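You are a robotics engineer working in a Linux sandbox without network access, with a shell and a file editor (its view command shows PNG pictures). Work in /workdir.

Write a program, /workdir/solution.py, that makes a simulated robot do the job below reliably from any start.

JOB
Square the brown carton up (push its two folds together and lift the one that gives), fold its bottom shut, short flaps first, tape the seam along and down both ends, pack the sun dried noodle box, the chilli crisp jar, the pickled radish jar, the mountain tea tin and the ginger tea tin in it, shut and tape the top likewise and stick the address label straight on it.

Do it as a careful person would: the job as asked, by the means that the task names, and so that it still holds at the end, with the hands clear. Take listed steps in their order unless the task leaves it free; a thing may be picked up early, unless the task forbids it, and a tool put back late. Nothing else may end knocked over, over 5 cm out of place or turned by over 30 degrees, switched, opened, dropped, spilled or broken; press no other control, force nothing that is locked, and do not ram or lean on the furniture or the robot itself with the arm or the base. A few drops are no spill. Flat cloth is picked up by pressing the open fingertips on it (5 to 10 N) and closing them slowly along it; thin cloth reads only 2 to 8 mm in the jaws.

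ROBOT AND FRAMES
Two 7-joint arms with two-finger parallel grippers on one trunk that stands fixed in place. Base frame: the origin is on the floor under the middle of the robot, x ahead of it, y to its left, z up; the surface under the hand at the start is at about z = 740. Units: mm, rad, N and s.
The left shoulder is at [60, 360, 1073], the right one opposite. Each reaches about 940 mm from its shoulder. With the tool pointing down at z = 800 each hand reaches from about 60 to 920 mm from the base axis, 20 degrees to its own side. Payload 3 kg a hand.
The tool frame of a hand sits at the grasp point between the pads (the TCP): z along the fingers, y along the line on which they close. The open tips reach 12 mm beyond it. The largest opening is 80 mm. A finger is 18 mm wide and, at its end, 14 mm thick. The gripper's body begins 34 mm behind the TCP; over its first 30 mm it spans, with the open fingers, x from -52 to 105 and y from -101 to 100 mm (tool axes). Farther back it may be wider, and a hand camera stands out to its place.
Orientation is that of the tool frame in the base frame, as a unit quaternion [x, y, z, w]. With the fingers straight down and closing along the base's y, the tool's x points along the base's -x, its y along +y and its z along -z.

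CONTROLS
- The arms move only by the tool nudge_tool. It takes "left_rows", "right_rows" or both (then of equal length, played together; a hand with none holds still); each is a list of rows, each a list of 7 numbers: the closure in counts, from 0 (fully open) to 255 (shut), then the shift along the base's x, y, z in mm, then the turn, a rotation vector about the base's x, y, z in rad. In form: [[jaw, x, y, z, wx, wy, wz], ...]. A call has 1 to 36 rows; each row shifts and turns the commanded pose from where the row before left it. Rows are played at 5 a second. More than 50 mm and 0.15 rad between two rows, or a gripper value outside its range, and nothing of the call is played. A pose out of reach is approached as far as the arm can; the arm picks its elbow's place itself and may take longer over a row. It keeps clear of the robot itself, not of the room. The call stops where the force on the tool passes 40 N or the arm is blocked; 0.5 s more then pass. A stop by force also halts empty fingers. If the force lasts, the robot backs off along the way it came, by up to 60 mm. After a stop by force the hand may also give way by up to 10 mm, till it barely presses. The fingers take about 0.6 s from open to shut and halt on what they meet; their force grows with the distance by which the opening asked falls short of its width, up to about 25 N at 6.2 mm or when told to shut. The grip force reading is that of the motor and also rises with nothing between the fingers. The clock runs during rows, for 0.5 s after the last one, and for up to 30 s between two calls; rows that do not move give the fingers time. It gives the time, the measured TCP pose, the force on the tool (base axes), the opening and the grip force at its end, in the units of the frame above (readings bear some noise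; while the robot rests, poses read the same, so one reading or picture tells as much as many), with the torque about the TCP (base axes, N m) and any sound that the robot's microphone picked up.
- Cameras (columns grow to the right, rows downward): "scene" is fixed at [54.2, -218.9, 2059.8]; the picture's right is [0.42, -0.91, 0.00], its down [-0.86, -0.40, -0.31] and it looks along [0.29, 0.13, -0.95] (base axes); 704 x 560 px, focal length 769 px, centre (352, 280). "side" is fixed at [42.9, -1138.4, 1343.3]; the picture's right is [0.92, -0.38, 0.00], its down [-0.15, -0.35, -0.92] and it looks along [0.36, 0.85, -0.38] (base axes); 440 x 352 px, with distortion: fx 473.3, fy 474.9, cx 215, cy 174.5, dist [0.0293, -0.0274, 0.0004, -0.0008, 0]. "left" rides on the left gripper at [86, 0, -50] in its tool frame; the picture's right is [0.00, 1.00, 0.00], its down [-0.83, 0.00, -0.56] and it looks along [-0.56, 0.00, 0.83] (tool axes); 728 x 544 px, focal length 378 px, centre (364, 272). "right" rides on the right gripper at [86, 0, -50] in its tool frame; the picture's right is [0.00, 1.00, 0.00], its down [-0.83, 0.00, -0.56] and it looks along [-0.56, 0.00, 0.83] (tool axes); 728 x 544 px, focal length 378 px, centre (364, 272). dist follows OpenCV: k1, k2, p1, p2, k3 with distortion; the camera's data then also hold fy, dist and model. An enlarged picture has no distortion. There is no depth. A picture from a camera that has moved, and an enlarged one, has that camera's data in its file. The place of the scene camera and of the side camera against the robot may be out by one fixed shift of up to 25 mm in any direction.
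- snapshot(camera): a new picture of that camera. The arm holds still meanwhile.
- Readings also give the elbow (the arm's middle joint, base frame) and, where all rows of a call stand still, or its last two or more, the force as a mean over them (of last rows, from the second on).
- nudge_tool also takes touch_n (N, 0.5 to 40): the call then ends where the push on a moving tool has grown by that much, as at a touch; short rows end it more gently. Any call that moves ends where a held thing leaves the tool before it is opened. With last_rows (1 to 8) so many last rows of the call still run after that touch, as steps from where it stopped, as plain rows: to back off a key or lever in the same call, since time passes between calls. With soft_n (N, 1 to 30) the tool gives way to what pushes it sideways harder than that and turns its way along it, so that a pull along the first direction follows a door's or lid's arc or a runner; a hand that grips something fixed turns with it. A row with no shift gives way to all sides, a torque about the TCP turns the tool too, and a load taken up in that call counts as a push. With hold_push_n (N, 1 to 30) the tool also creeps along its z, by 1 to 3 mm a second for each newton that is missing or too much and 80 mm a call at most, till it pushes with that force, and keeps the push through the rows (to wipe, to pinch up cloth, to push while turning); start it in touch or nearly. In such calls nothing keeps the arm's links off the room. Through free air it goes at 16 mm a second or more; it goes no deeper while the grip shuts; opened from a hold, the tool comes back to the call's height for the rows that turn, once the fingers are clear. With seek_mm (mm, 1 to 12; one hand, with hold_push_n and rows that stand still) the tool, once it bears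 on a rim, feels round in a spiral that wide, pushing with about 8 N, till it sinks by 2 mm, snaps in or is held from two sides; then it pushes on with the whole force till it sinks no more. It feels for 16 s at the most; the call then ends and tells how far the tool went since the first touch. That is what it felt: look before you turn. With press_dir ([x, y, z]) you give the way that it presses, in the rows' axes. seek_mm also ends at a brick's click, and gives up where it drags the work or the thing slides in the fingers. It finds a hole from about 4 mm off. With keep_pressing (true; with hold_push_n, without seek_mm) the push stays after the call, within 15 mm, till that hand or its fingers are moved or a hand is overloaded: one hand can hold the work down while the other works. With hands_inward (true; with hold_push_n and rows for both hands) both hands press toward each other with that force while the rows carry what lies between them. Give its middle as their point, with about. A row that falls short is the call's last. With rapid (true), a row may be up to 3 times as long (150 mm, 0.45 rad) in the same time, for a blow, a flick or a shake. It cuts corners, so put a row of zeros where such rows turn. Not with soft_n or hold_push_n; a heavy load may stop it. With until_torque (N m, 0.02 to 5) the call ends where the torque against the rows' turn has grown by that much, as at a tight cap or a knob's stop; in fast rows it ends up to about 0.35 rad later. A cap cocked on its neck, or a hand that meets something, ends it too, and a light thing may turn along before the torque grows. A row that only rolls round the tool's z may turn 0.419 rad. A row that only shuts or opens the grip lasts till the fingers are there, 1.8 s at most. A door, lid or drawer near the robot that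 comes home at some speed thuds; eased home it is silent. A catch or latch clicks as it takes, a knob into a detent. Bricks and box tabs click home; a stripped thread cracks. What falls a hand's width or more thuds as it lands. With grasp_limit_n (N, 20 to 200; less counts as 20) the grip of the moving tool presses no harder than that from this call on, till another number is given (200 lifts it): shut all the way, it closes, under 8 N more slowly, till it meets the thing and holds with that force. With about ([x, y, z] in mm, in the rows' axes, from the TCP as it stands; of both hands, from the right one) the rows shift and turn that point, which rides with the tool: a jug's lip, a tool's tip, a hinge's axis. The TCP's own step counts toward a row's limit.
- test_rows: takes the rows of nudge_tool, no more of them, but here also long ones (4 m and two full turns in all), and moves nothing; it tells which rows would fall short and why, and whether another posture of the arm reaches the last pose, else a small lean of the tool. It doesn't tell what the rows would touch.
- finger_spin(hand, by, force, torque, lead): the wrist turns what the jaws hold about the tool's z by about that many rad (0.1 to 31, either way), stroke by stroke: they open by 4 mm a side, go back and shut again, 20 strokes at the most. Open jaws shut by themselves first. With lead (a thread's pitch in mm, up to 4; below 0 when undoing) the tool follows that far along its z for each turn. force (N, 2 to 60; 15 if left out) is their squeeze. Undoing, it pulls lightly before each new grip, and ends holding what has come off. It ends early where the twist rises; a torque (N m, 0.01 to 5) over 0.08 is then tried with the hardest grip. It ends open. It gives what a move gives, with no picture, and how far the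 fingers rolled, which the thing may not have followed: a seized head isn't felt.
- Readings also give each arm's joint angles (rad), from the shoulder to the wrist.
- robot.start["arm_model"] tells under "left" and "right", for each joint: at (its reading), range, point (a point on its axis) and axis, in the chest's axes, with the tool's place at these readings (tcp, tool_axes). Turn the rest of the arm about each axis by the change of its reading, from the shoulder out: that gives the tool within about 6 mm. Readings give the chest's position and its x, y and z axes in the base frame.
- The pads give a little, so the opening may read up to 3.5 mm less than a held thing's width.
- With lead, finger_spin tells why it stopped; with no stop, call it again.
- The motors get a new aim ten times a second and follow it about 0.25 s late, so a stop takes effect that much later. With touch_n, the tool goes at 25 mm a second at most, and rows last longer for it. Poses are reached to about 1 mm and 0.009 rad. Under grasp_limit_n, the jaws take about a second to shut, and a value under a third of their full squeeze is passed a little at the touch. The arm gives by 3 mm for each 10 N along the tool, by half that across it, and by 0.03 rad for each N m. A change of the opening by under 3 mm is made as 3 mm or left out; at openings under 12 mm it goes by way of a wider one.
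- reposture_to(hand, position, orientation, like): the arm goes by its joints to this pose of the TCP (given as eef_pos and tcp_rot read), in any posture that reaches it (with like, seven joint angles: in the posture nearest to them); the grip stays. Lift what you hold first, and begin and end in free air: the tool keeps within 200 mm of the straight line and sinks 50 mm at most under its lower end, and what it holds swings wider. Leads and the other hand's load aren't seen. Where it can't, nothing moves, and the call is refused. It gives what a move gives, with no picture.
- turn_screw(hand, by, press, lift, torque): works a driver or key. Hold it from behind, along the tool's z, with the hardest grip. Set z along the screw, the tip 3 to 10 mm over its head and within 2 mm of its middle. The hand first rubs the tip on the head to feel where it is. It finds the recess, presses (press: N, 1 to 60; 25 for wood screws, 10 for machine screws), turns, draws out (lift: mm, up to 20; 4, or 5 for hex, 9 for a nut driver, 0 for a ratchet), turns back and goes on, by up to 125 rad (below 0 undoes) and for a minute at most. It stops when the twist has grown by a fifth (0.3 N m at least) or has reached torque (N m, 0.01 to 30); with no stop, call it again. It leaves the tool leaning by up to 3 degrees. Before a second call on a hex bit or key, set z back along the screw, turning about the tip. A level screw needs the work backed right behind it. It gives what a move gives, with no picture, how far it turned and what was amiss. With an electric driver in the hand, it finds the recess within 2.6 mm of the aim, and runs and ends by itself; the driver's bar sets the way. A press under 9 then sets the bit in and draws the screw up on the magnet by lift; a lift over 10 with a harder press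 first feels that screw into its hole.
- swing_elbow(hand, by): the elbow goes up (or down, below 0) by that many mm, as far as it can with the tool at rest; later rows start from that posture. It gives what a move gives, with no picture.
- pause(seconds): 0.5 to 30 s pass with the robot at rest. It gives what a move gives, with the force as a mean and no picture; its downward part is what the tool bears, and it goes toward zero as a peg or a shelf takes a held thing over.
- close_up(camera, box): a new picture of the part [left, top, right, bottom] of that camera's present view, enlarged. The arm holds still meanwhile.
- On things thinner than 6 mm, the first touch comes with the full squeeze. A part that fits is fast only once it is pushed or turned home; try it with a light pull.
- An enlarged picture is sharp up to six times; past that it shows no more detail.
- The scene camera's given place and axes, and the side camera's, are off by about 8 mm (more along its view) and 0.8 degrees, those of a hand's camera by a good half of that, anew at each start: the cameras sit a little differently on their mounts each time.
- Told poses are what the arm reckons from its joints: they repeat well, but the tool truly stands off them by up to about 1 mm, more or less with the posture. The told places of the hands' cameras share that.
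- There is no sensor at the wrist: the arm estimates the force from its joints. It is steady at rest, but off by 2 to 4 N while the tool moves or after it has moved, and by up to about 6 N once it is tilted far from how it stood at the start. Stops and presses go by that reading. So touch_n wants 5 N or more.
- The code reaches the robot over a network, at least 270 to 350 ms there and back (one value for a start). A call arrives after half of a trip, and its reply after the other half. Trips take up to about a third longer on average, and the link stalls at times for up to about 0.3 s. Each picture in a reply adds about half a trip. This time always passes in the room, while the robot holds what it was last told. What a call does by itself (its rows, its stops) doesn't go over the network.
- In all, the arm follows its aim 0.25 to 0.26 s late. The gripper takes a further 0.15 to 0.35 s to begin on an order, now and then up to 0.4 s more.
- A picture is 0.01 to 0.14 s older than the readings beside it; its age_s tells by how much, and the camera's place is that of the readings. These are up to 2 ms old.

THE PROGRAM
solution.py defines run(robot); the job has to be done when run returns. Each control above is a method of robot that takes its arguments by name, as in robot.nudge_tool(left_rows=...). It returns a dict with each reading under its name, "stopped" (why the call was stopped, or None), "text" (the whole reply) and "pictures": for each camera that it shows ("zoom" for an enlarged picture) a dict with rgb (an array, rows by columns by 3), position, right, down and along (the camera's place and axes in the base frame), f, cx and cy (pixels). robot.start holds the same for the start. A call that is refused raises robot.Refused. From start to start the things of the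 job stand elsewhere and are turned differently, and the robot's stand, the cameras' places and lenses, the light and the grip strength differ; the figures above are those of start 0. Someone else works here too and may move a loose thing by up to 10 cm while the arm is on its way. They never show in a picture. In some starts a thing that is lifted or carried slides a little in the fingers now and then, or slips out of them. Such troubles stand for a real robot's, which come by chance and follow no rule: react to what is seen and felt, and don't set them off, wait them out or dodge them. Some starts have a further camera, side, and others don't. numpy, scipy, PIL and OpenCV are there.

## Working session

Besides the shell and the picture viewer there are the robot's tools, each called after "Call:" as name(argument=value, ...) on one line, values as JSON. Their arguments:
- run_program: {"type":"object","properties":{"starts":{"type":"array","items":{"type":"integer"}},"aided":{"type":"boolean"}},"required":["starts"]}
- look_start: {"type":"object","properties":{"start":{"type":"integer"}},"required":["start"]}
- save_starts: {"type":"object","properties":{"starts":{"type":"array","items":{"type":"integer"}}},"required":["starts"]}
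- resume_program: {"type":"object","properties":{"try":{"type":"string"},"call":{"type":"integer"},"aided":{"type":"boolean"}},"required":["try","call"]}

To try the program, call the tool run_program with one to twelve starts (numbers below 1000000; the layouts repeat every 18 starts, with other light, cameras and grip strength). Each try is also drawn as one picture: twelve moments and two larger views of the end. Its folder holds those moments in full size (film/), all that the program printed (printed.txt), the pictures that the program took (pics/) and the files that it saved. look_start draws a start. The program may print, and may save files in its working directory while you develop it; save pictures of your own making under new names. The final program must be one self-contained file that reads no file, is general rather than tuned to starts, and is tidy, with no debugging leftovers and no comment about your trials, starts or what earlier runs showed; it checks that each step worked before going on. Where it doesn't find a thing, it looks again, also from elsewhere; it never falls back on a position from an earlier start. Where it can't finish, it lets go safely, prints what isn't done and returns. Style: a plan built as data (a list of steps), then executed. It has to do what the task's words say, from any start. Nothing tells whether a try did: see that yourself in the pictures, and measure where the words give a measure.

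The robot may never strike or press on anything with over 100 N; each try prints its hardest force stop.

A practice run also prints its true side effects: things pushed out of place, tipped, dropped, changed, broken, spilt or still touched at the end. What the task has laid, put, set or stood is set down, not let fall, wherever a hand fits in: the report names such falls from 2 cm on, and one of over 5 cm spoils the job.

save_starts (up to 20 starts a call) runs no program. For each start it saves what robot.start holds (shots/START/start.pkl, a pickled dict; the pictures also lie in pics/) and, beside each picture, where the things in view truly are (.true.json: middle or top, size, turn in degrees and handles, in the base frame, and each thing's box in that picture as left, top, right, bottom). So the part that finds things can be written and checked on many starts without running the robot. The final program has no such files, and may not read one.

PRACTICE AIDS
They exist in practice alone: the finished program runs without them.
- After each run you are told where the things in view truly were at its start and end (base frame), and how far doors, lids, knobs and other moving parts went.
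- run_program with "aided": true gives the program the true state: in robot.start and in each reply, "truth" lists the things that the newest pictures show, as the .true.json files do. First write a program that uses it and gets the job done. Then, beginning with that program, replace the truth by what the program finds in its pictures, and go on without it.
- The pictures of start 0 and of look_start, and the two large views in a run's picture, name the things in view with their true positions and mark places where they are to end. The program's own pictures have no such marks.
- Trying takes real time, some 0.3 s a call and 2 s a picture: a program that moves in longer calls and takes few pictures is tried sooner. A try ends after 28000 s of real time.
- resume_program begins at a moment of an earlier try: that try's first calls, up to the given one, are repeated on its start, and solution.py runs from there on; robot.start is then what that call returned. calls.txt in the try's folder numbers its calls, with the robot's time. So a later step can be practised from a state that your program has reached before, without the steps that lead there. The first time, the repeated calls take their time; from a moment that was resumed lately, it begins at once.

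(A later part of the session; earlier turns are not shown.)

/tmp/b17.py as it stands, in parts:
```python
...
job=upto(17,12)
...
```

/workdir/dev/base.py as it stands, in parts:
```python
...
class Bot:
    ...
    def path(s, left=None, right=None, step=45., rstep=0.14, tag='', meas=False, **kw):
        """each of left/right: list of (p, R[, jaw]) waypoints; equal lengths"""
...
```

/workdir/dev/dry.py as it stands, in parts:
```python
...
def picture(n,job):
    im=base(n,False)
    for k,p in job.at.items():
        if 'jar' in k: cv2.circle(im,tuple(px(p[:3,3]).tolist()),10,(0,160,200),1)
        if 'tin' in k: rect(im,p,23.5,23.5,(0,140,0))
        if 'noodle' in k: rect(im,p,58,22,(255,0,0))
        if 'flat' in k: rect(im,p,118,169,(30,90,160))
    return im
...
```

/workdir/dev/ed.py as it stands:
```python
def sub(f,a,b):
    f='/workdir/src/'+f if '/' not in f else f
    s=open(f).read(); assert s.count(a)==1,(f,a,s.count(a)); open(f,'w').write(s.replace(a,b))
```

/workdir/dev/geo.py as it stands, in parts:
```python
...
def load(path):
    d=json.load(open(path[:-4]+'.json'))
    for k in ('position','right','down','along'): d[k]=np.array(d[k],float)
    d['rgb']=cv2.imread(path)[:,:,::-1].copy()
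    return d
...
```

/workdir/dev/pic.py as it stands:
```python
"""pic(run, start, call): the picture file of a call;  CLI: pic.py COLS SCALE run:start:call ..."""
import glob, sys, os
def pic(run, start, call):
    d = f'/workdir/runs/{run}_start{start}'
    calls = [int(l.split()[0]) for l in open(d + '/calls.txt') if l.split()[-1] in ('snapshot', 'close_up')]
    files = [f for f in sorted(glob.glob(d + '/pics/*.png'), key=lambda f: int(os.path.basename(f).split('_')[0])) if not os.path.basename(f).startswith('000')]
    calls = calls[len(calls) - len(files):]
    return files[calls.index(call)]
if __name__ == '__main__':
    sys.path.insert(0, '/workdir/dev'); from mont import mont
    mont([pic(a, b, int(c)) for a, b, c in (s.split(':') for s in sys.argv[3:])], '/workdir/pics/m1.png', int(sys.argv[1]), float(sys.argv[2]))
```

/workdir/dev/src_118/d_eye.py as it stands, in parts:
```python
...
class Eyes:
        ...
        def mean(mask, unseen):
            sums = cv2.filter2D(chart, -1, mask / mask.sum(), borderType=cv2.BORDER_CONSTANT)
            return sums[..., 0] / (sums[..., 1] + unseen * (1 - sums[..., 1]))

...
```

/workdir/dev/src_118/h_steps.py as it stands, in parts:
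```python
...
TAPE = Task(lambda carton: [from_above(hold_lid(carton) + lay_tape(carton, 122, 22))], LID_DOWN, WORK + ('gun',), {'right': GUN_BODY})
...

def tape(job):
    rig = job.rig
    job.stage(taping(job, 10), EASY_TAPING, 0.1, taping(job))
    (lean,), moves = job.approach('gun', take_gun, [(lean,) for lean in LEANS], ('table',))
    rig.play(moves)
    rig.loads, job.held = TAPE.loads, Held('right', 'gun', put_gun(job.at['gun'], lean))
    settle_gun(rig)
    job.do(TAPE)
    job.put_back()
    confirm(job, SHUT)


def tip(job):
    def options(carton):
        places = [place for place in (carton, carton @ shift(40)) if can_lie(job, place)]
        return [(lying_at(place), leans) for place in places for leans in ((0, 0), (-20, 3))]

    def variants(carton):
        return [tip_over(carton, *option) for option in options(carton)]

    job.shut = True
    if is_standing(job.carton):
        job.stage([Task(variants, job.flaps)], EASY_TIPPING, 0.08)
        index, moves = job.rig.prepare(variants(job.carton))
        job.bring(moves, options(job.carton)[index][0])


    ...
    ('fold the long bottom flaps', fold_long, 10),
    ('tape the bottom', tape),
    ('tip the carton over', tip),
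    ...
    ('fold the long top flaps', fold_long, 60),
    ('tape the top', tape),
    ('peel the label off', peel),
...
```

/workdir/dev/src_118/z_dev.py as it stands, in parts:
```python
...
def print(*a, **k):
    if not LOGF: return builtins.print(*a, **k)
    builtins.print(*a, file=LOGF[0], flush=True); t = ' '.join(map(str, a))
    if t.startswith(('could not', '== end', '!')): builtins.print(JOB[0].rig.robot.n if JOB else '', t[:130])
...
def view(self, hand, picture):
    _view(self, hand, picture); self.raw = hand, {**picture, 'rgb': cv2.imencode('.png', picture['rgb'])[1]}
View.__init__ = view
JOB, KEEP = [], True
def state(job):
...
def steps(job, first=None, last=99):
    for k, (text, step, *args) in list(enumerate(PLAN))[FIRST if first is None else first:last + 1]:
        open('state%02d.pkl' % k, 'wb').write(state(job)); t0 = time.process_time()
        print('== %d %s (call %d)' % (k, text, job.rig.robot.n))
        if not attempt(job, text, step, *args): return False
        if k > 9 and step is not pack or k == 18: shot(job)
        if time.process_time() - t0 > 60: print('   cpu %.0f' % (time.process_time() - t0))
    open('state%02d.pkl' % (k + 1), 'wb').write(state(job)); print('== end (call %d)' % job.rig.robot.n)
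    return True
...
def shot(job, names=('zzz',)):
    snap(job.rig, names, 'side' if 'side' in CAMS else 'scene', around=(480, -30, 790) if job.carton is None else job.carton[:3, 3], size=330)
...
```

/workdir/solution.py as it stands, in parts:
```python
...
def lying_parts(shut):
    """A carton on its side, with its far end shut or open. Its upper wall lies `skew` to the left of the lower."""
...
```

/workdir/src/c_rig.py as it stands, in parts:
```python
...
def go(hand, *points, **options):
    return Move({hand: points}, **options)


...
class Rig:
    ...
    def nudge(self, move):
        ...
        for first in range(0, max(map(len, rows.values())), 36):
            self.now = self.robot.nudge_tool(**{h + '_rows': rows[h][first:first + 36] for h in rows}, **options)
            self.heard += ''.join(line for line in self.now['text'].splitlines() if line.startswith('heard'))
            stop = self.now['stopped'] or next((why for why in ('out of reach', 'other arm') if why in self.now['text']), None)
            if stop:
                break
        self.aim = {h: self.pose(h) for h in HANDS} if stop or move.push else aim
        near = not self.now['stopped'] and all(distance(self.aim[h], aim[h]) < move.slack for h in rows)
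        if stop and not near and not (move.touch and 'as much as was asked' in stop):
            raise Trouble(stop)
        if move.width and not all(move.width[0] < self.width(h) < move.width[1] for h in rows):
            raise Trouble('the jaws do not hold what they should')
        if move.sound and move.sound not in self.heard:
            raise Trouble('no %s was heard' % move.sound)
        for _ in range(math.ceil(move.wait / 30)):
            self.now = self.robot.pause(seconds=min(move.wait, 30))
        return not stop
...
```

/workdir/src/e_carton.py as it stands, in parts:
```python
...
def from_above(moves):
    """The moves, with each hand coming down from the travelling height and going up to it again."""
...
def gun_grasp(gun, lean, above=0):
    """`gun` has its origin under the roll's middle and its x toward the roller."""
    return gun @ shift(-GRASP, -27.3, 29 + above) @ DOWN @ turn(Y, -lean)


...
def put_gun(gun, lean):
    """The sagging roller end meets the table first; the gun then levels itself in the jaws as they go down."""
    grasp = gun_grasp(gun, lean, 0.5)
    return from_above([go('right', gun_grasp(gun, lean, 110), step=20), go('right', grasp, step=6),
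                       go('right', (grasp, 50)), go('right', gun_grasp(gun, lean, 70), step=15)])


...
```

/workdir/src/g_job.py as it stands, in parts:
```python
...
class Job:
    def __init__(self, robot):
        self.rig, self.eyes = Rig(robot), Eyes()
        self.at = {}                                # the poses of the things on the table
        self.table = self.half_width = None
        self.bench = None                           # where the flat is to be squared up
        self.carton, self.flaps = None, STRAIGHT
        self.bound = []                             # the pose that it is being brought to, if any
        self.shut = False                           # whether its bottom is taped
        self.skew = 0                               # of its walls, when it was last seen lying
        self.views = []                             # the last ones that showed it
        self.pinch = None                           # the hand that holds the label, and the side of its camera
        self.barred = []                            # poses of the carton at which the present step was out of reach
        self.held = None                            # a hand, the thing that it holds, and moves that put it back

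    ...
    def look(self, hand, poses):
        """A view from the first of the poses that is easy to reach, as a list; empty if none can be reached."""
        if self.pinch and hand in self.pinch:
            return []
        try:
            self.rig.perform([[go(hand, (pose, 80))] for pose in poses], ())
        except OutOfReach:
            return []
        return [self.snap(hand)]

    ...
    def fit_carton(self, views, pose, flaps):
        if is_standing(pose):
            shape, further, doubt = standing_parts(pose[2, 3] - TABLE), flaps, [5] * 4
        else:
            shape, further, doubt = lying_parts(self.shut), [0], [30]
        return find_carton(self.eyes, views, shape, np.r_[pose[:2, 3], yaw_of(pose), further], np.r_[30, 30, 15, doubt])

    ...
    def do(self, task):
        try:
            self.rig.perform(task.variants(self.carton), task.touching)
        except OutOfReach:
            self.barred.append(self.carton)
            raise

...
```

View /workdir/pics/m1.png

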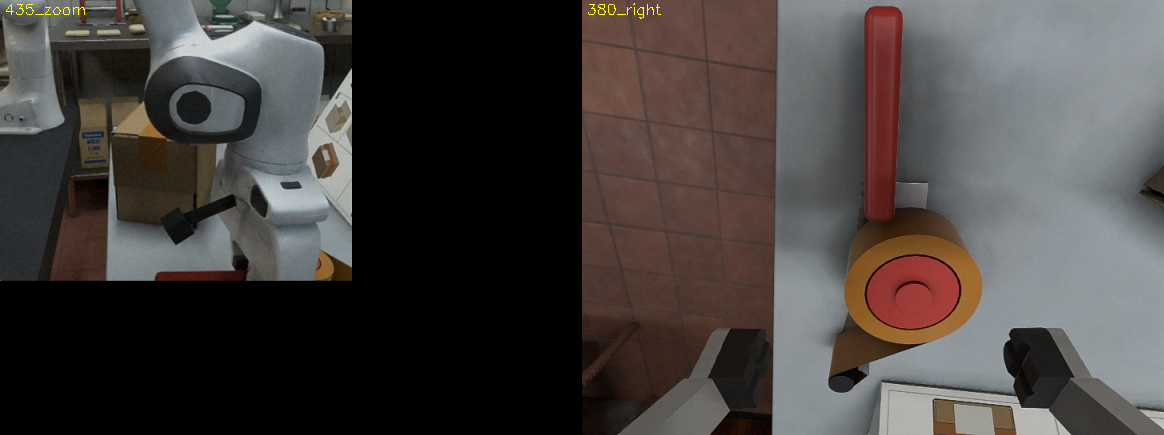

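View /workdir/runs/119_start132/film.png

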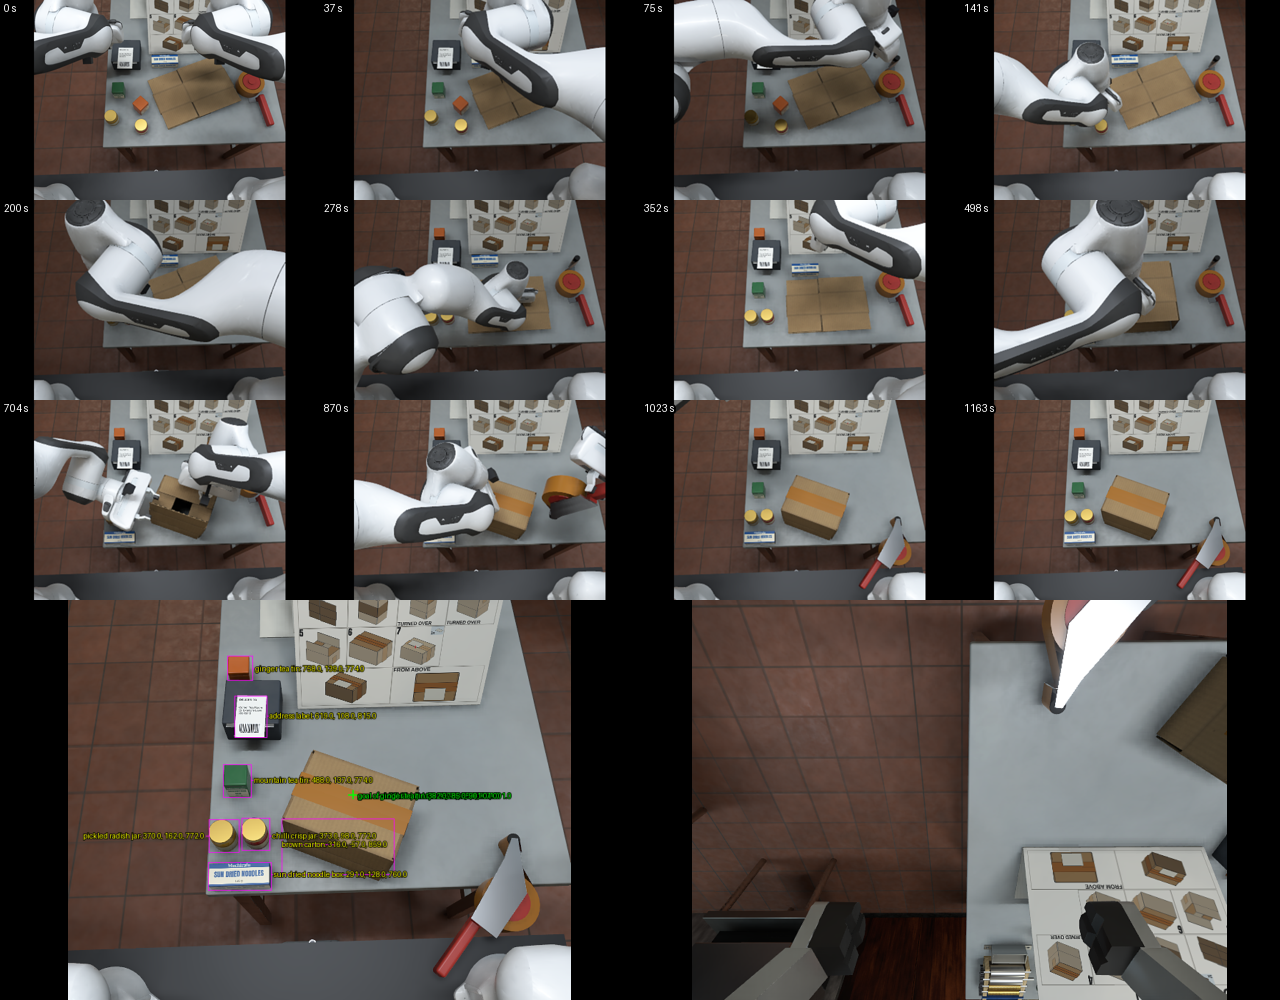

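```bash
cd /workdir; sed -n '378,398p' runs/119_start132/calls.txt; python3 - <<'E'
import json
for f in ('380_right','435_zoom'):
    for t in json.load(open(f'/workdir/runs/119_start132/pics/{f}.true.json'))['things']:
        if 'gun' in t['name'] or 'leaf' in t['name']: print(f,t)
E
```

```text
378 876.8 s reposture_to
379 879.1 s reposture_to
380 880.3 s reposture_to
381 880.6 s test_rows
382 881.7 s nudge_tool
383 884.8 s nudge_tool
384 887.6 s nudge_tool
385 887.9 s close_up
386 889.1 s nudge_tool
387 890.9 s pause
388 892.9 s nudge_tool
389 894.6 s reposture_to
390 896.6 s reposture_to
391 896.9 s test_rows
392 898.0 s nudge_tool
393 901.0 s nudge_tool
394 905.6 s nudge_tool
395 907.8 s nudge_tool
396 909.5 s reposture_to
397 912.1 s reposture_to
398 913.6 s reposture_toTraceback (most recent call last):
  File "<stdin>", line 3, in <module>
FileNotFoundError: [Errno 2] No such file or directory: '/workdir/runs/119_start132/pics/380_right.true.json'
```

```bash
cd /workdir; grep -B1 -E "^== (11|23|26|end)" runs/119_start129/log.txt runs/119_start128/log.txt | grep SNAP; ls runs/119_start129/film; ls runs/119_start12*/pics/000*png
```

```text
runs/119_start129/log.txt-434 SNAP 
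runs/119_start129/log.txt-871 SNAP 
runs/119_start129/log.txt-941 SNAP 
runs/119_start129/log.txt-943 SNAP 
runs/119_start128/log.txt-452 SNAP 
runs/119_start128/log.txt-905 SNAP 
runs/119_start128/log.txt-974 SNAP 
runs/119_start128/log.txt-976 SNAP 
00_0s.png
01_48s.png
02_121s.png
03_189s.png
04_299s.png
05_460s.png
06_734s.png
07_905s.png
08_1163s.png
09_1432s.png
10_1763s.png
11_2133s.png
runs/119_start126/pics/000_left.png
runs/119_start126/pics/000_right.png
runs/119_start126/pics/000_scene.png
runs/119_start126/pics/000_side.png
runs/119_start128/pics/000_left.png
runs/119_start128/pics/000_right.png
runs/119_start128/pics/000_scene.png
runs/119_start128/pics/000_side.png
runs/119_start129/pics/000_left.png
runs/119_start129/pics/000_right.png
runs/119_start129/pics/000_scene.png
runs/119_start129/pics/000_side.png
```

```bash
cd /workdir; grep -E "carton \[" runs/119_start129/log.txt | awk '{print $1}' | tr '\n' ' '; grep snapshot runs/119_start129/calls.txt | awk '{print $1}' | tail -8 | tr '\n' ' '; grep snapshot runs/119_start129/calls.txt | awk '$1>420 && $1<436{print $1}'| tr '\n' ' '; python3 - <<'E'
import sys; sys.path.insert(0,'/workdir/dev')
from pic import pic
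import cv2,numpy as np
calls=[int(l.split()[0]) for l in open('/workdir/runs/119_start129/calls.txt') if 'snapshot' in l]
a=[c for c in calls if 420<c<436]+calls[-2:]
ims=[cv2.resize(cv2.imread(pic('119','129',c))[130:400,200:530],(440,360)) for c in a]+[cv2.resize(cv2.imread(pic('119','129',c)),(440,360)) for c in (434,943)]
cv2.imwrite('/workdir/pics/m1.png',np.vstack([np.hstack([ims[0],ims[1],ims[4]]),np.hstack([ims[2],ims[3],ims[5]])]))
E
```

```text
268 291 319 363 433 458 482 506 550 579 609 636 666 693 719 748 796 870 919 940 809 865 870 879 914 919 935 940 428 433 
```

View /workdir/pics/m1.png

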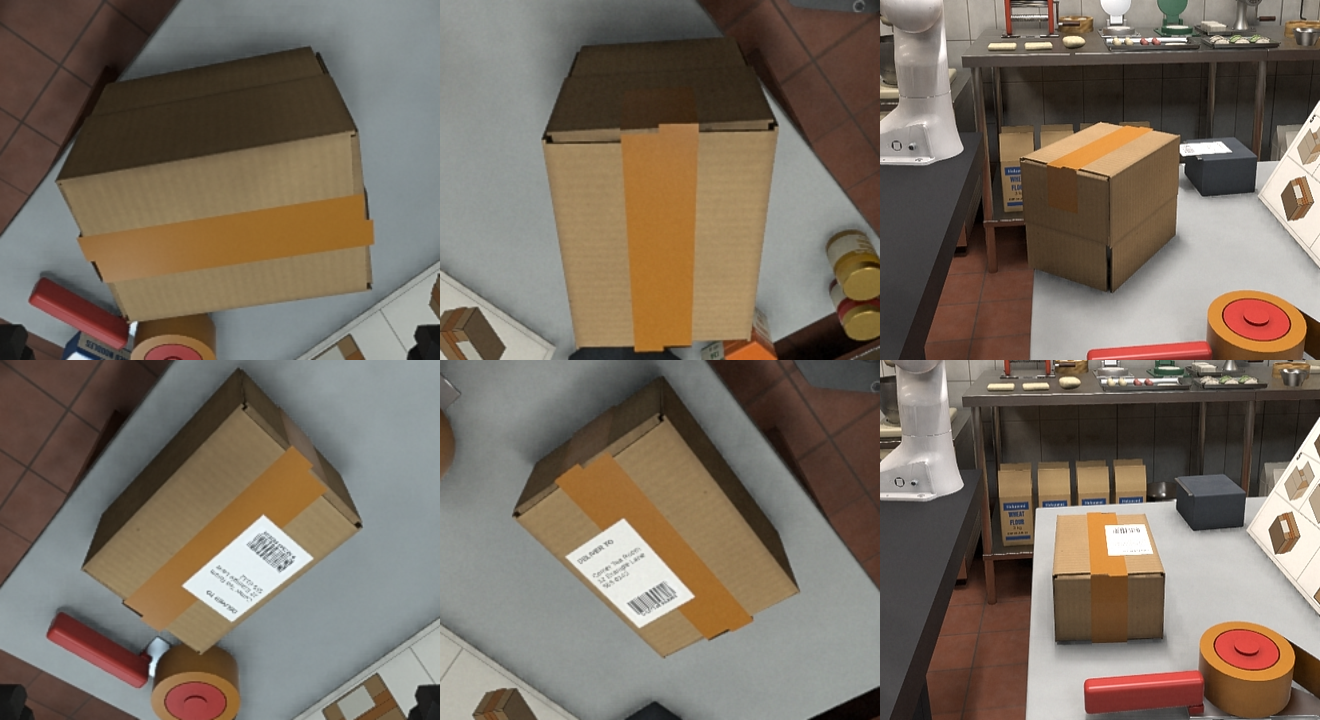

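```bash
cd /workdir; python3 - <<'E'
exec(open('/workdir/dev/ed.py').read())
sub('c_rig.py',"not (move.touch and 'as much as was asked' in stop):","not (move.touch and ('as much as was asked' in stop or 'passed its limit' in stop)):")
sub('e_carton.py',"""    return from_above([go('right', gun_grasp(gun, lean, 110), step=20), go('right', grasp, step=6),
                       go('right', (grasp, 50)), go('right', gun_grasp(gun, lean, 70), step=15)])""",
"""    return from_above([go('right', gun_grasp(gun, lean, 110), step=20), *[go('right', grasp, step=5, touch=16)] * 2,
                       go('right', (grasp, 50), stay=True), go('right', gun_grasp(gun, lean, 70), step=15)])""")
sub('g_job.py',"        self.shut = False                           # whether its bottom is taped\n","        self.seams = 0                              # how many of its seams are taped\n")
sub('g_job.py',"lying_parts(self.shut)","lying_parts(self.seams > 0)")
sub('g_job.py',"        if self.pinch and hand in self.pinch:\n","        if any(load and load[0] == hand for load in (self.pinch, self.held)):\n")
sub('h_steps.py',"""def tape(job):
    rig = job.rig
""","""def tape(job, seam):
    rig = job.rig
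    if job.seams == seam and max(job.flaps[2:]) < -75:
        return
""")
sub('h_steps.py',"""    job.do(TAPE)
""","""    job.do(TAPE)
    job.seams = seam
""")
sub('h_steps.py',"    job.shut = True\n","")
sub('h_steps.py',"('tape the bottom', tape),","('tape the bottom', tape, 1),")
sub('h_steps.py',"('tape the top', tape),","('tape the top', tape, 2),")
sub('z_dev.py',"JOB, KEEP = [], True","JOB, KEEP = [], False")
sub('z_dev.py',"self.raw = hand, {**picture, 'rgb': cv2.imencode('.png', picture['rgb'])[1]}","self.raw = KEEP and (hand, {**picture, 'rgb': cv2.imencode('.png', picture['rgb'])[1]})")
sub('z_dev.py',"        if k > 9 and step is not pack or k == 18: shot(job)\n","        if k in (10, 26): shot(job)\n")
E
python3 dev/mk.py - 99; python3 -c "import ast;ast.parse(open('solution.py').read())"; top -bn1 | head -12
```

```text
top - 01:47:45 up  4:37,  0 users,  load average: 0.00, 0.02, 0.08
Tasks: 80 total, 1 running, 79 sleep, 0 d-sleep, 0 stopped, 0 zombie
%Cpu(s):  2.3 us,  2.3 sy,  0.0 ni, 90.7 id,  0.0 wa,  0.0 hi,  0.0 si,  4.7 st 
MiB Mem :   3984.7 total,   3650.0 free,    345.6 used,    217.1 buff/cache     
MiB Swap:      0.0 total,      0.0 free,      0.0 used.   3639.2 avail Mem 

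  PID USER      PR  NI    VIRT    RES    SHR S  %CPU  %MEM     TIME+ COMMAND
    1 root      10 -10   65268  12968  10036 S   0.0   0.3   1:17.71 process_a+
    2 root      20   0       0      0      0 S   0.0   0.0   0:00.01 kthreadd
    3 root      20   0       0      0      0 S   0.0   0.0   0:00.00 pool_work+
    4 root       0 -20       0      0      0 I   0.0   0.0   0:00.00 kworker/R+
    5 root       0 -20       0      0      0 I   0.0   0.0   0:00.00 kworker/R+
```

Call:
run_program(starts=[134,135,136,137])

```text
start 134: the program ran to its end; ended at 1060 s after 490 calls; force stops 0; side effects: none; picture: runs/120_start134/film.png
truly, at the start (base frame, mm): sun dried noodle box middle [680.0, -60.0, 760.0], turned -90.0 degrees; brown carton inside top [424.0, -100.0, 813.0], turned -94.0 degrees; chilli crisp jar middle [358.0, 48.0, 772.0], turned -55.0 degrees; pickled radish jar middle [435.0, 47.0, 772.0], turned -86.0 degrees; mountain tea tin middle [383.0, 152.0, 774.0], turned -170.0 degrees; ginger tea tin middle [469.0, 133.0, 774.0], turned -137.0 degrees; address label middle [625.0, 102.0, 815.0], turned -93.0 degrees; label feeder middle [658.0, 101.0, 777.0], turned -93.0 degrees; brown carton back top flap middle [540.0, -248.0, 751.0], turned to 0.0 degrees (shut 90.0, open 0.0); brown carton right top flap middle [534.0, -278.0, 744.0], turned to -0.0 degrees (shut 90.0, open 0.0); carton leaflet middle [824.0, -200.0, 873.0], turned -90.0 degrees; red tape gun middle [521.0, -410.0, 769.0], turned -2.0 degrees; brown carton back wall middle [456.0, -242.0, 751.0], turned to 178.0 degrees (shut 90.0, open 0.0); brown carton right wall middle [454.0, -272.0, 744.0], turned to 2.0 degrees (shut 90.0, open 0.0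); brown carton front top flap middle [549.0, -108.0, 742.0], turned to 0.0 degrees (shut 90.0, open 0.0); brown carton left top flap middle [548.0, -78.0, 748.0], turned to 0.0 degrees (shut 90.0, open 0.0)
truly, at the end (base frame, mm): brown carton middle [364.0, -95.0, 859.0], turned -128.0 degrees; sun dried noodle box middle [513.0, -505.0, 760.0], turned -180.0 degrees; brown carton inside top [420.0, -139.0, 901.0], turned -128.0 degrees; chilli crisp jar middle [344.0, 108.0, 772.0], turned -55.0 degrees; pickled radish jar middle [345.0, 168.0, 772.0], turned -86.0 degrees; mountain tea tin middle [404.0, 137.0, 774.0], turned -180.0 degrees; ginger tea tin middle [534.0, 167.0, 774.0], turned -91.0 degrees; address label middle [625.0, 102.0, 815.0], turned -93.0 degrees; brown carton back bottom flap middle [453.0, -170.0, 930.0], turned to 51.0 degrees (shut 90.0, open 0.0); brown carton right bottom flap middle [379.0, -194.0, 904.0], turned to 88.1 degrees (shut 90.0, open 0.0); red tape gun middle [530.0, -412.0, 769.0], turned -3.0 degrees; brown carton back wall middle [475.0, -187.0, 859.0], turned to 91.7 degrees (shut 90.0, open 0.0); brown carton right wall middle [356.0, -221.0, 859.0], turned to 88.3 degrees (shut 90.0, open 0.0); brown carton front bottom flap middle [386.0, -112.0, 930.0], turned to 50.5 degrees (shut 90.0, open 0.0); brown carton left bottom flap middle [459.0, -88.0, 904.0], turned to 88.0 degrees (shut 90.0, open 0.0); brown carton right top flap middle [356.0, -221.0, 779.0], turned to -0.0 degrees (shut 90.0, open 0.0)
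truly, parts that move: brown carton back top flap turns from 90 (shut) to 0 (open) degrees: 0 at the start, 0 to 1.3 on the way, 0.7 at the end; brown carton right top flap turns from 90 (shut) to 0 (open) degrees: -0 at the start, -0 to -0 on the way, -0 at the end; brown carton back wall turns from 90 (shut) to 0 (open) degrees: 178 at the start, 45.2 to 178 on the way, 91.7 at the end; brown carton right wall turns from 90 (shut) to 0 (open) degrees: 2 at the start, 2 to 134.8 on the way, 88.3 at the end; brown carton front top flap turns from 90 (shut) to 0 (open) degrees: 0 at the start, -0.4 to 1.3 on the way, 1.2 at the end; brown carton left top flap turns from 90 (shut) to 0 (open) degrees: 0 at the start, 0 to 0 on the way, 0 at the end; brown carton back bottom flap turns from 90 (shut) to 0 (open) degrees: 0 at the start, -1.6 to 87.7 on the way, 51 at the end; brown carton right bottom flap turns from 90 (shut) to 0 (open) degrees: -0 at the start, -0 to 111.9 on the way, 88.1 at the end
351 could not tape the bottom: the gun does not settle in the hand
392 could not tape the bottom: the gun does not settle in the hand
433 could not tape the bottom: the gun does not settle in the hand
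476 could not tape the bottom: the gun does not settle in the hand

start 135: the program ran to its end; ended at 2299 s after 969 calls; force stops 0; side effects: none; picture: runs/120_start135/film.png
truly, at the start (base frame, mm): brown carton middle [490.0, -132.0, 742.0], turned -86.0 degrees; sun dried noodle box middle [683.0, -73.0, 760.0], turned -94.0 degrees; brown carton inside top [448.0, -135.0, 813.0], turned -86.0 degrees; chilli crisp jar middle [424.0, 100.0, 772.0], turned 54.0 degrees; pickled radish jar middle [342.0, 143.0, 772.0], turned -86.0 degrees; mountain tea tin middle [522.0, 133.0, 774.0], turned 115.0 degrees; ginger tea tin middle [531.0, 22.0, 774.0], turned -75.0 degrees; address label middle [625.0, 107.0, 815.0], turned -87.0 degrees; brown carton back wall middle [499.0, -272.0, 751.0], turned to 178.0 degrees (shut 90.0, open 0.0); brown carton back top flap middle [582.0, -267.0, 751.0], turned to 0.0 degrees (shut 90.0, open 0.0); brown carton right wall middle [501.0, -302.0, 744.0], turned to 2.0 degrees (shut 90.0, open 0.0); brown carton back bottom flap middle [415.0, -277.0, 751.0], turned to 0.0 degrees (shut 90.0, open 0.0); brown carton left wall middle [488.0, -102.0, 748.0], turned to 2.0 degrees (shut 90.0, open 0.0); brown carton front top flap middle [574.0, -127.0, 742.0], turned to 0.0 degrees (shut 90.0, open 0.0); label feeder middle [658.0, 109.0, 777.0], turned -87.0 degrees; brown carton right bottom flap middle [421.0, -307.0, 744.0], turned to -0.0 degrees (shut 90.0, open 0.0)
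truly, at the end (base frame, mm): brown carton middle [491.0, -199.0, 790.0], turned -91.0 degrees; sun dried noodle box middle [419.0, -196.0, 763.0], turned -2.0 degrees; brown carton inside top [419.0, -197.0, 748.0], turned -91.0 degrees; chilli crisp jar middle [452.0, -245.0, 779.0], turned 112.0 degrees; pickled radish jar middle [382.0, -243.0, 779.0], turned -176.0 degrees; mountain tea tin middle [453.0, -149.0, 781.0], turned 88.0 degrees; ginger tea tin middle [388.0, -147.0, 781.0], turned -92.0 degrees; address label middle [453.0, -199.0, 840.0], turned 179.0 degrees
truly, parts that move: brown carton back wall turns from 90 (shut) to 0 (open) degrees: 178 at the start, 45 to 178 on the way, 88.9 at the end; brown carton back top flap turns from 90 (shut) to 0 (open) degrees: 0 at the start, -129.5 to 90.3 on the way, 90.2 at the end; brown carton right wall turns from 90 (shut) to 0 (open) degrees: 2 at the start, 2 to 135 on the way, 91.1 at the end; brown carton back bottom flap turns from 90 (shut) to 0 (open) degrees: 0 at the start, -1.7 to 90.3 on the way, 90 at the end; brown carton left wall turns from 90 (shut) to 0 (open) degrees: 2 at the start, 2 to 135 on the way, 91.1 at the end; brown carton front top flap turns from 90 (shut) to 0 (open) degrees: 0 at the start, -130.3 to 90.3 on the way, 90.2 at the end; brown carton right bottom flap turns from 90 (shut) to 0 (open) degrees: -0 at the start, -0 to 112 on the way, 89.7 at the end; brown carton left top flap turns from 90 (shut) to 0 (open) degrees: 0 at the start, -140.9 to 103.7 on the way, 89.9 at the end
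597 could not pack the radish jar: stopped in row 4 (left hand): the held thing left the tool; the commanded pose is now the measured 
808 could not tape the top: stopped in row 6 (right hand): the held thing left the tool; the commanded pose is now the measured one
969 == end (call 969)

start 136: the program ran to its end; ended at 1198 s after 538 calls; force stops 0; side effects: none; picture: runs/120_start136/film.png
truly, at the start (base frame, mm): sun dried noodle box middle [474.0, 44.0, 760.0], turned -170.0 degrees; brown carton inside top [387.0, -141.0, 813.0], turned -75.0 degrees; chilli crisp jar middle [392.0, 132.0, 772.0], turned -90.0 degrees; pickled radish jar middle [486.0, 147.0, 772.0], turned 126.0 degrees; mountain tea tin middle [313.0, 157.0, 774.0], turned -40.0 degrees; ginger tea tin middle [338.0, 54.0, 774.0], turned -98.0 degrees; address label middle [604.0, 124.0, 815.0], turned -91.0 degrees; brown carton back top flap middle [545.0, -243.0, 751.0], turned to 0.0 degrees (shut 90.0, open 0.0); carton leaflet middle [751.0, -220.0, 873.0], turned -88.0 degrees; brown carton back wall middle [464.0, -265.0, 751.0], turned to 178.0 degrees (shut 90.0, open 0.0); brown carton right wall middle [472.0, -294.0, 744.0], turned to 2.0 degrees (shut 90.0, open 0.0); label feeder middle [637.0, 123.0, 777.0], turned -91.0 degrees; red tape gun middle [476.0, -439.0, 769.0], turned -1.0 degrees; brown carton back bottom flap middle [383.0, -287.0, 751.0], turned to 0.0 degrees (shut 90.0, open 0.0); brown carton right bottom flap middle [395.0, -315.0, 744.0], turned to -0.0 degrees (shut 90.0, open 0.0); brown carton front top flap middle [509.0, -108.0, 742.0], turned to 0.0 degrees (shut 90.0, open 0.0)
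truly, at the end (base frame, mm): brown carton middle [493.0, -211.0, 790.0], turned -92.0 degrees; sun dried noodle box middle [433.0, 132.0, 760.0], turned 94.0 degrees; brown carton inside top [421.0, -209.0, 748.0], turned -92.0 degrees; chilli crisp jar middle [294.0, 96.0, 772.0], turned -120.0 degrees; pickled radish jar middle [504.0, 136.0, 772.0], turned 126.0 degrees; mountain tea tin middle [313.0, 157.0, 774.0], turned -40.0 degrees; ginger tea tin middle [294.0, 36.0, 774.0], turned -90.0 degrees; address label middle [604.0, 124.0, 815.0], turned -91.0 degrees; brown carton right top flap middle [417.0, -344.0, 845.0], turned to -72.4 degrees (shut 90.0, open 0.0)
truly, parts that move: brown carton back top flap turns from 90 (shut) to 0 (open) degrees: 0 at the start, -130.2 to 1.3 on the way, -67.5 at the end; brown carton back wall turns from 90 (shut) to 0 (open) degrees: 178 at the start, 45.1 to 178 on the way, 89.5 at the end; brown carton right wall turns from 90 (shut) to 0 (open) degrees: 2 at the start, 2 to 134.9 on the way, 90.5 at the end; brown carton back bottom flap turns from 90 (shut) to 0 (open) degrees: 0 at the start, -2 to 90.4 on the way, 90.2 at the end; brown carton right bottom flap turns from 90 (shut) to 0 (open) degrees: -0 at the start, -0 to 113.8 on the way, 89.9 at the end; brown carton front top flap turns from 90 (shut) to 0 (open) degrees: 0 at the start, -130.2 to 1.1 on the way, -67.4 at the end; brown carton left bottom flap turns from 90 (shut) to 0 (open) degrees: 0 at the start, 0 to 111.2 on the way, 89.9 at the end; brown carton front bottom flap turns from 90 (shut) to 0 (open) degrees: 0 at the start, -0.6 to 90.3 on the way, 90.2 at the end
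503 could not pack the noodle box: the arms cannot reach their work
514 could not pack the noodle box: the arms cannot reach their work
525 could not pack the noodle box: the arms cannot reach their work
536 could not pack the noodle box: the arms cannot reach their work

start 137: the program ran to its end; ended at 1413 s after 637 calls; force stops 0; side effects: none; picture: runs/120_start137/film.png
truly, at the start (base frame, mm): brown carton middle [378.0, -52.0, 742.0], turned -90.0 degrees; sun dried noodle box middle [630.0, -44.0, 760.0], turned -90.0 degrees; brown carton inside top [336.0, -52.0, 813.0], turned -90.0 degrees; chilli crisp jar middle [311.0, 208.0, 772.0], turned -33.0 degrees; pickled radish jar middle [332.0, 111.0, 772.0], turned 99.0 degrees; mountain tea tin middle [460.0, 185.0, 774.0], turned -88.0 degrees; ginger tea tin middle [518.0, 116.0, 774.0], turned -79.0 degrees; address label middle [625.0, 143.0, 815.0], turned -86.0 degrees; brown carton back top flap middle [462.0, -192.0, 751.0], turned to 0.0 degrees (shut 90.0, open 0.0); brown carton back wall middle [378.0, -192.0, 751.0], turned to 178.0 degrees (shut 90.0, open 0.0); red tape gun middle [500.0, -369.0, 769.0], turned 7.0 degrees; brown carton front top flap middle [461.0, -52.0, 742.0], turned to 0.0 degrees (shut 90.0, open 0.0); brown carton left top flap middle [457.0, -22.0, 748.0], turned to 0.0 degrees (shut 90.0, open 0.0); label feeder middle [658.0, 145.0, 777.0], turned -86.0 degrees; brown carton back bottom flap middle [294.0, -192.0, 751.0], turned to 0.0 degrees (shut 90.0, open 0.0); carton leaflet middle [774.0, -150.0, 873.0], turned -90.0 degrees
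truly, at the end (base frame, mm): brown carton middle [491.0, -200.0, 790.0], turned -99.0 degrees; sun dried noodle box middle [423.0, -186.0, 764.0], turned -10.0 degrees; brown carton inside top [420.0, -188.0, 748.0], turned -99.0 degrees; chilli crisp jar middle [311.0, 208.0, 772.0], turned -33.0 degrees; pickled radish jar middle [303.0, 128.0, 772.0], turned 96.0 degrees; mountain tea tin middle [460.0, 185.0, 774.0], turned -88.0 degrees; ginger tea tin middle [518.0, 116.0, 774.0], turned -79.0 degrees; address label middle [625.0, 143.0, 815.0], turned -86.0 degrees; brown carton right top flap middle [398.0, -321.0, 844.0], turned to -73.3 degrees (shut 90.0, open 0.0)
truly, parts that move: brown carton back top flap turns from 90 (shut) to 0 (open) degrees: 0 at the start, -130.5 to 1.3 on the way, -67.8 at the end; brown carton back wall turns from 90 (shut) to 0 (open) degrees: 178 at the start, 45.2 to 178 on the way, 88.6 at the end; brown carton front top flap turns from 90 (shut) to 0 (open) degrees: 0 at the start, -127.1 to 1.6 on the way, -66.4 at the end; brown carton left top flap turns from 90 (shut) to 0 (open) degrees: 0 at the start, -139.6 to 0 on the way, -72.7 at the end; brown carton back bottom flap turns from 90 (shut) to 0 (open) degrees: 0 at the start, -2 to 90.3 on the way, 90.1 at the end; brown carton front bottom flap turns from 90 (shut) to 0 (open) degrees: 0 at the start, -0.5 to 90.4 on the way, 90.2 at the end; brown carton left bottom flap turns from 90 (shut) to 0 (open) degrees: 0 at the start, 0 to 111.2 on the way, 89.9 at the end; brown carton left wall turns from 90 (shut) to 0 (open) degrees: 2 at the start, 2 to 134.8 on the way, 91.4 at the end
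530 could not pack the noodle box: it is not to be seen in the carton
563 could not pack the noodle box: the noodle box is not to be seen
598 could not pack the noodle box: the noodle box is not to be seen
633 could not pack the noodle box: the noodle box is not to be seen
```

```bash
cd /workdir; awk '/== 10 /,0' runs/120_start134/log.txt | cut -c1-120 | head -22; awk '/== 14 /,0' runs/120_start137/log.txt | grep -v "w80 \[" | cut -c1-150 | head -24; grep -h "packed" runs/11[389]*/log.txt runs/120*/log.txt | awk '{print $2,$NF}' | sort | awk '{a[$1]=a[$1]" "$2} END{for(k in a) print k,a[k]}'; python3 - <<'E'
import sys; sys.path.insert(0,'/workdir/dev')
from pic import pic
import cv2,numpy as np
def snaps(r,s): return [int(l.split()[0]) for l in open(f'/workdir/runs/{r}_start{s}/calls.txt') if 'snapshot' in l]
a=[c for c in snaps(120,134) if 335<c<352]; print(a)
b=[c for c in snaps(120,137) if 515<c<531]; print(b)
ims=[cv2.imread(pic('120','134',c)) for c in a[-4::3]]+[cv2.imread(pic('119','132',340))]
for i in ims: print(i[:200,300:520].mean())
ims=[cv2.resize(i,(440,330)) for i in ims]+[cv2.resize(cv2.imread(pic('120','137',c))[150:400,200:530],(440,330)) for c in b[-2:]]
ims.append(cv2.resize(cv2.imread(pic('120','134',352)),(440,330)))
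cv2.imwrite('/workdir/pics/m1.png',np.vstack([np.hstack(ims[:3]),np.hstack(ims[3:])]))
E
```

```text
== 10 tape the bottom (call 332)
333 r [ 472 -412 1099] F[ 1  1 -1] w80 [ 0.4 -0.5 -0.5  2.4 -0.2  1.1  0. ]
334 r [ 480 -425 1090] F[ 0 -1 -1] w80 [ 0.4 -0.4 -0.5  2.4 -0.2  1.1  0.1]
335 r [ 480 -425 1090] F[ 1 -1  0] w80
336 r [ 480 -425  919] F[1 0 0] w80
338 r [ 480 -426  824] F[ 0 -2  0] w50
339 r [ 480 -426  768] F[ 0  0 -1] w50
340 r [ 480 -425  768] F[0 0 0] w22
341 r [ 481 -426  869] F[ 2 -1 -6] w22
343 r [ 481 -426 1090] F[ 1 -1 -6] w22
345 r [ 481 -426 1089] F[ 0  0 -4] w22
347 r [ 482 -425 1090] F[ 2  0 -7] w22
349 r [ 481 -426 1089] F[ 1  1 -4] w22
351 r [ 480 -426 1090] F[ 0  0 -4] w22
could not tape the bottom: the gun does not settle in the hand
   at {'l': ([310.0, 550.0, 1170.0], 79.6), 'r': ([480.0, -426.0, 1090.0], 22.0)}
352 SNAP 
353 r [ 480 -426 1090] F[ 1  0 -4] w22
355 r [ 310 -550 1170] F[ 1  0 -5] w22 [-0.2 -0.9 -0.4  2.5 -0.3  1.5 -0.4]
356 r [ 480 -426 1090] F[ 1 -2 -5] w22 [ 0.4 -0.4 -0.5  2.4 -0.2  1.1  0.1]
358 r [ 481 -426 1090] F[ 1  0 -5] w22
359 r [ 481 -425  879] F[ 0 -1 -4] w22
== 14 pack the noodle box (call 499)
   packed noodle box 0.0
    score 0.10 #1
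504 r [ 554 -454 1089] F[-1  0  0] w80
505 r [ 554 -454  892] F[0 0 1] w80
507 r [ 554 -454  836] F[-1  0  0] w57
508 r [ 553 -455  782] F[ 0 -2  3] w57
509 r [ 554 -454  781] F[-1 -1  0] w43
510 r [ 553 -454  784] F[-1 -1 -2] w43
511 r [ 554 -454  916] F[-2  0 -1] w43
512 r [ 421 -186  916] F[ 0 -1 -2] w43
513 r [ 421 -186  817] F[-1  0  0] w43
514 r [ 421 -186  801] F[ 0 -1  2] w43
515 r [ 421 -186  801] F[ 0 -1  2] w49
516 r [ 421 -186  861] F[-1  0 -1] w49
517 r [ 420 -186  932] F[-1 -1 -1] w80
518 r [ 420 -186 1089] F[-2 -2  0] w80
524 l [ 322  -67 1137] F[ 1  2 -1] w80
529 r [ 322 -304 1137] F[-1 -1  0] w80
530 carton [ 421.2 -185.3   -9.4] -> [ 420.7 -185.7   -9.4   74.6   74.    71.5   66.8] s0.75 
   packed noodle box 0.23
could not pack the noodle box: it is not to be seen in the carton
   at {'l': ([310.0, 549.0, 1170.0], 79.8), 'r': ([322.0, -304.0, 1137.0], 79.8)}
531 SNAP 
noodle  0.0 0.0 0.0 0.0 0.0 0.0 0.0 0.0 0.0 0.0 0.0 0.0 0.0 0.0 0.0 0.0 0.0 0.0 0.0 0.0 0.0 0.0 0.0 0.0 0.0 0.0 0.0 0.0 0.0 0.0 0.0 0.0 0.0 0.23 0.24 0.24 0.28 0.33 0.36 0.46 0.47 0.52 0.53 0.54 0.58 0.63 0.64 0.69 0.72
radish  0.0 0.0 0.0 0.0 0.0 0.0 0.0 0.0 0.0 0.0 0.0 0.0 0.0 0.96 0.96 0.98 0.99 1.0 1.0 1.0 1.0 1.0 1.0 1.0 1.0
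mountain  0.0 0.0 0.0 0.01 0.01 0.01 0.02 0.03 0.03 0.04 0.05 0.05 1.0 1.0 1.0 1.0 1.0 1.0 1.0 1.0 1.0 1.0 1.0 1.0
chilli  0.0 0.0 0.0 0.0 0.0 0.01 0.01 0.01 0.02 0.02 0.04 0.05 1.0 1.0 1.0 1.0 1.0 1.0 1.0 1.0 1.0 1.0 1.0 1.0
ginger  0.0 0.0 0.0 0.0 0.0 0.0 0.0 0.0 0.0 0.0 0.0 0.0 1.0 1.0 1.0 1.0 1.0 1.0 1.0 1.0 1.0 1.0 1.0 1.0
[337, 344, 346, 348, 350]
[525, 530]
28.40010606060606
26.933212121212122
2.361340909090909
```

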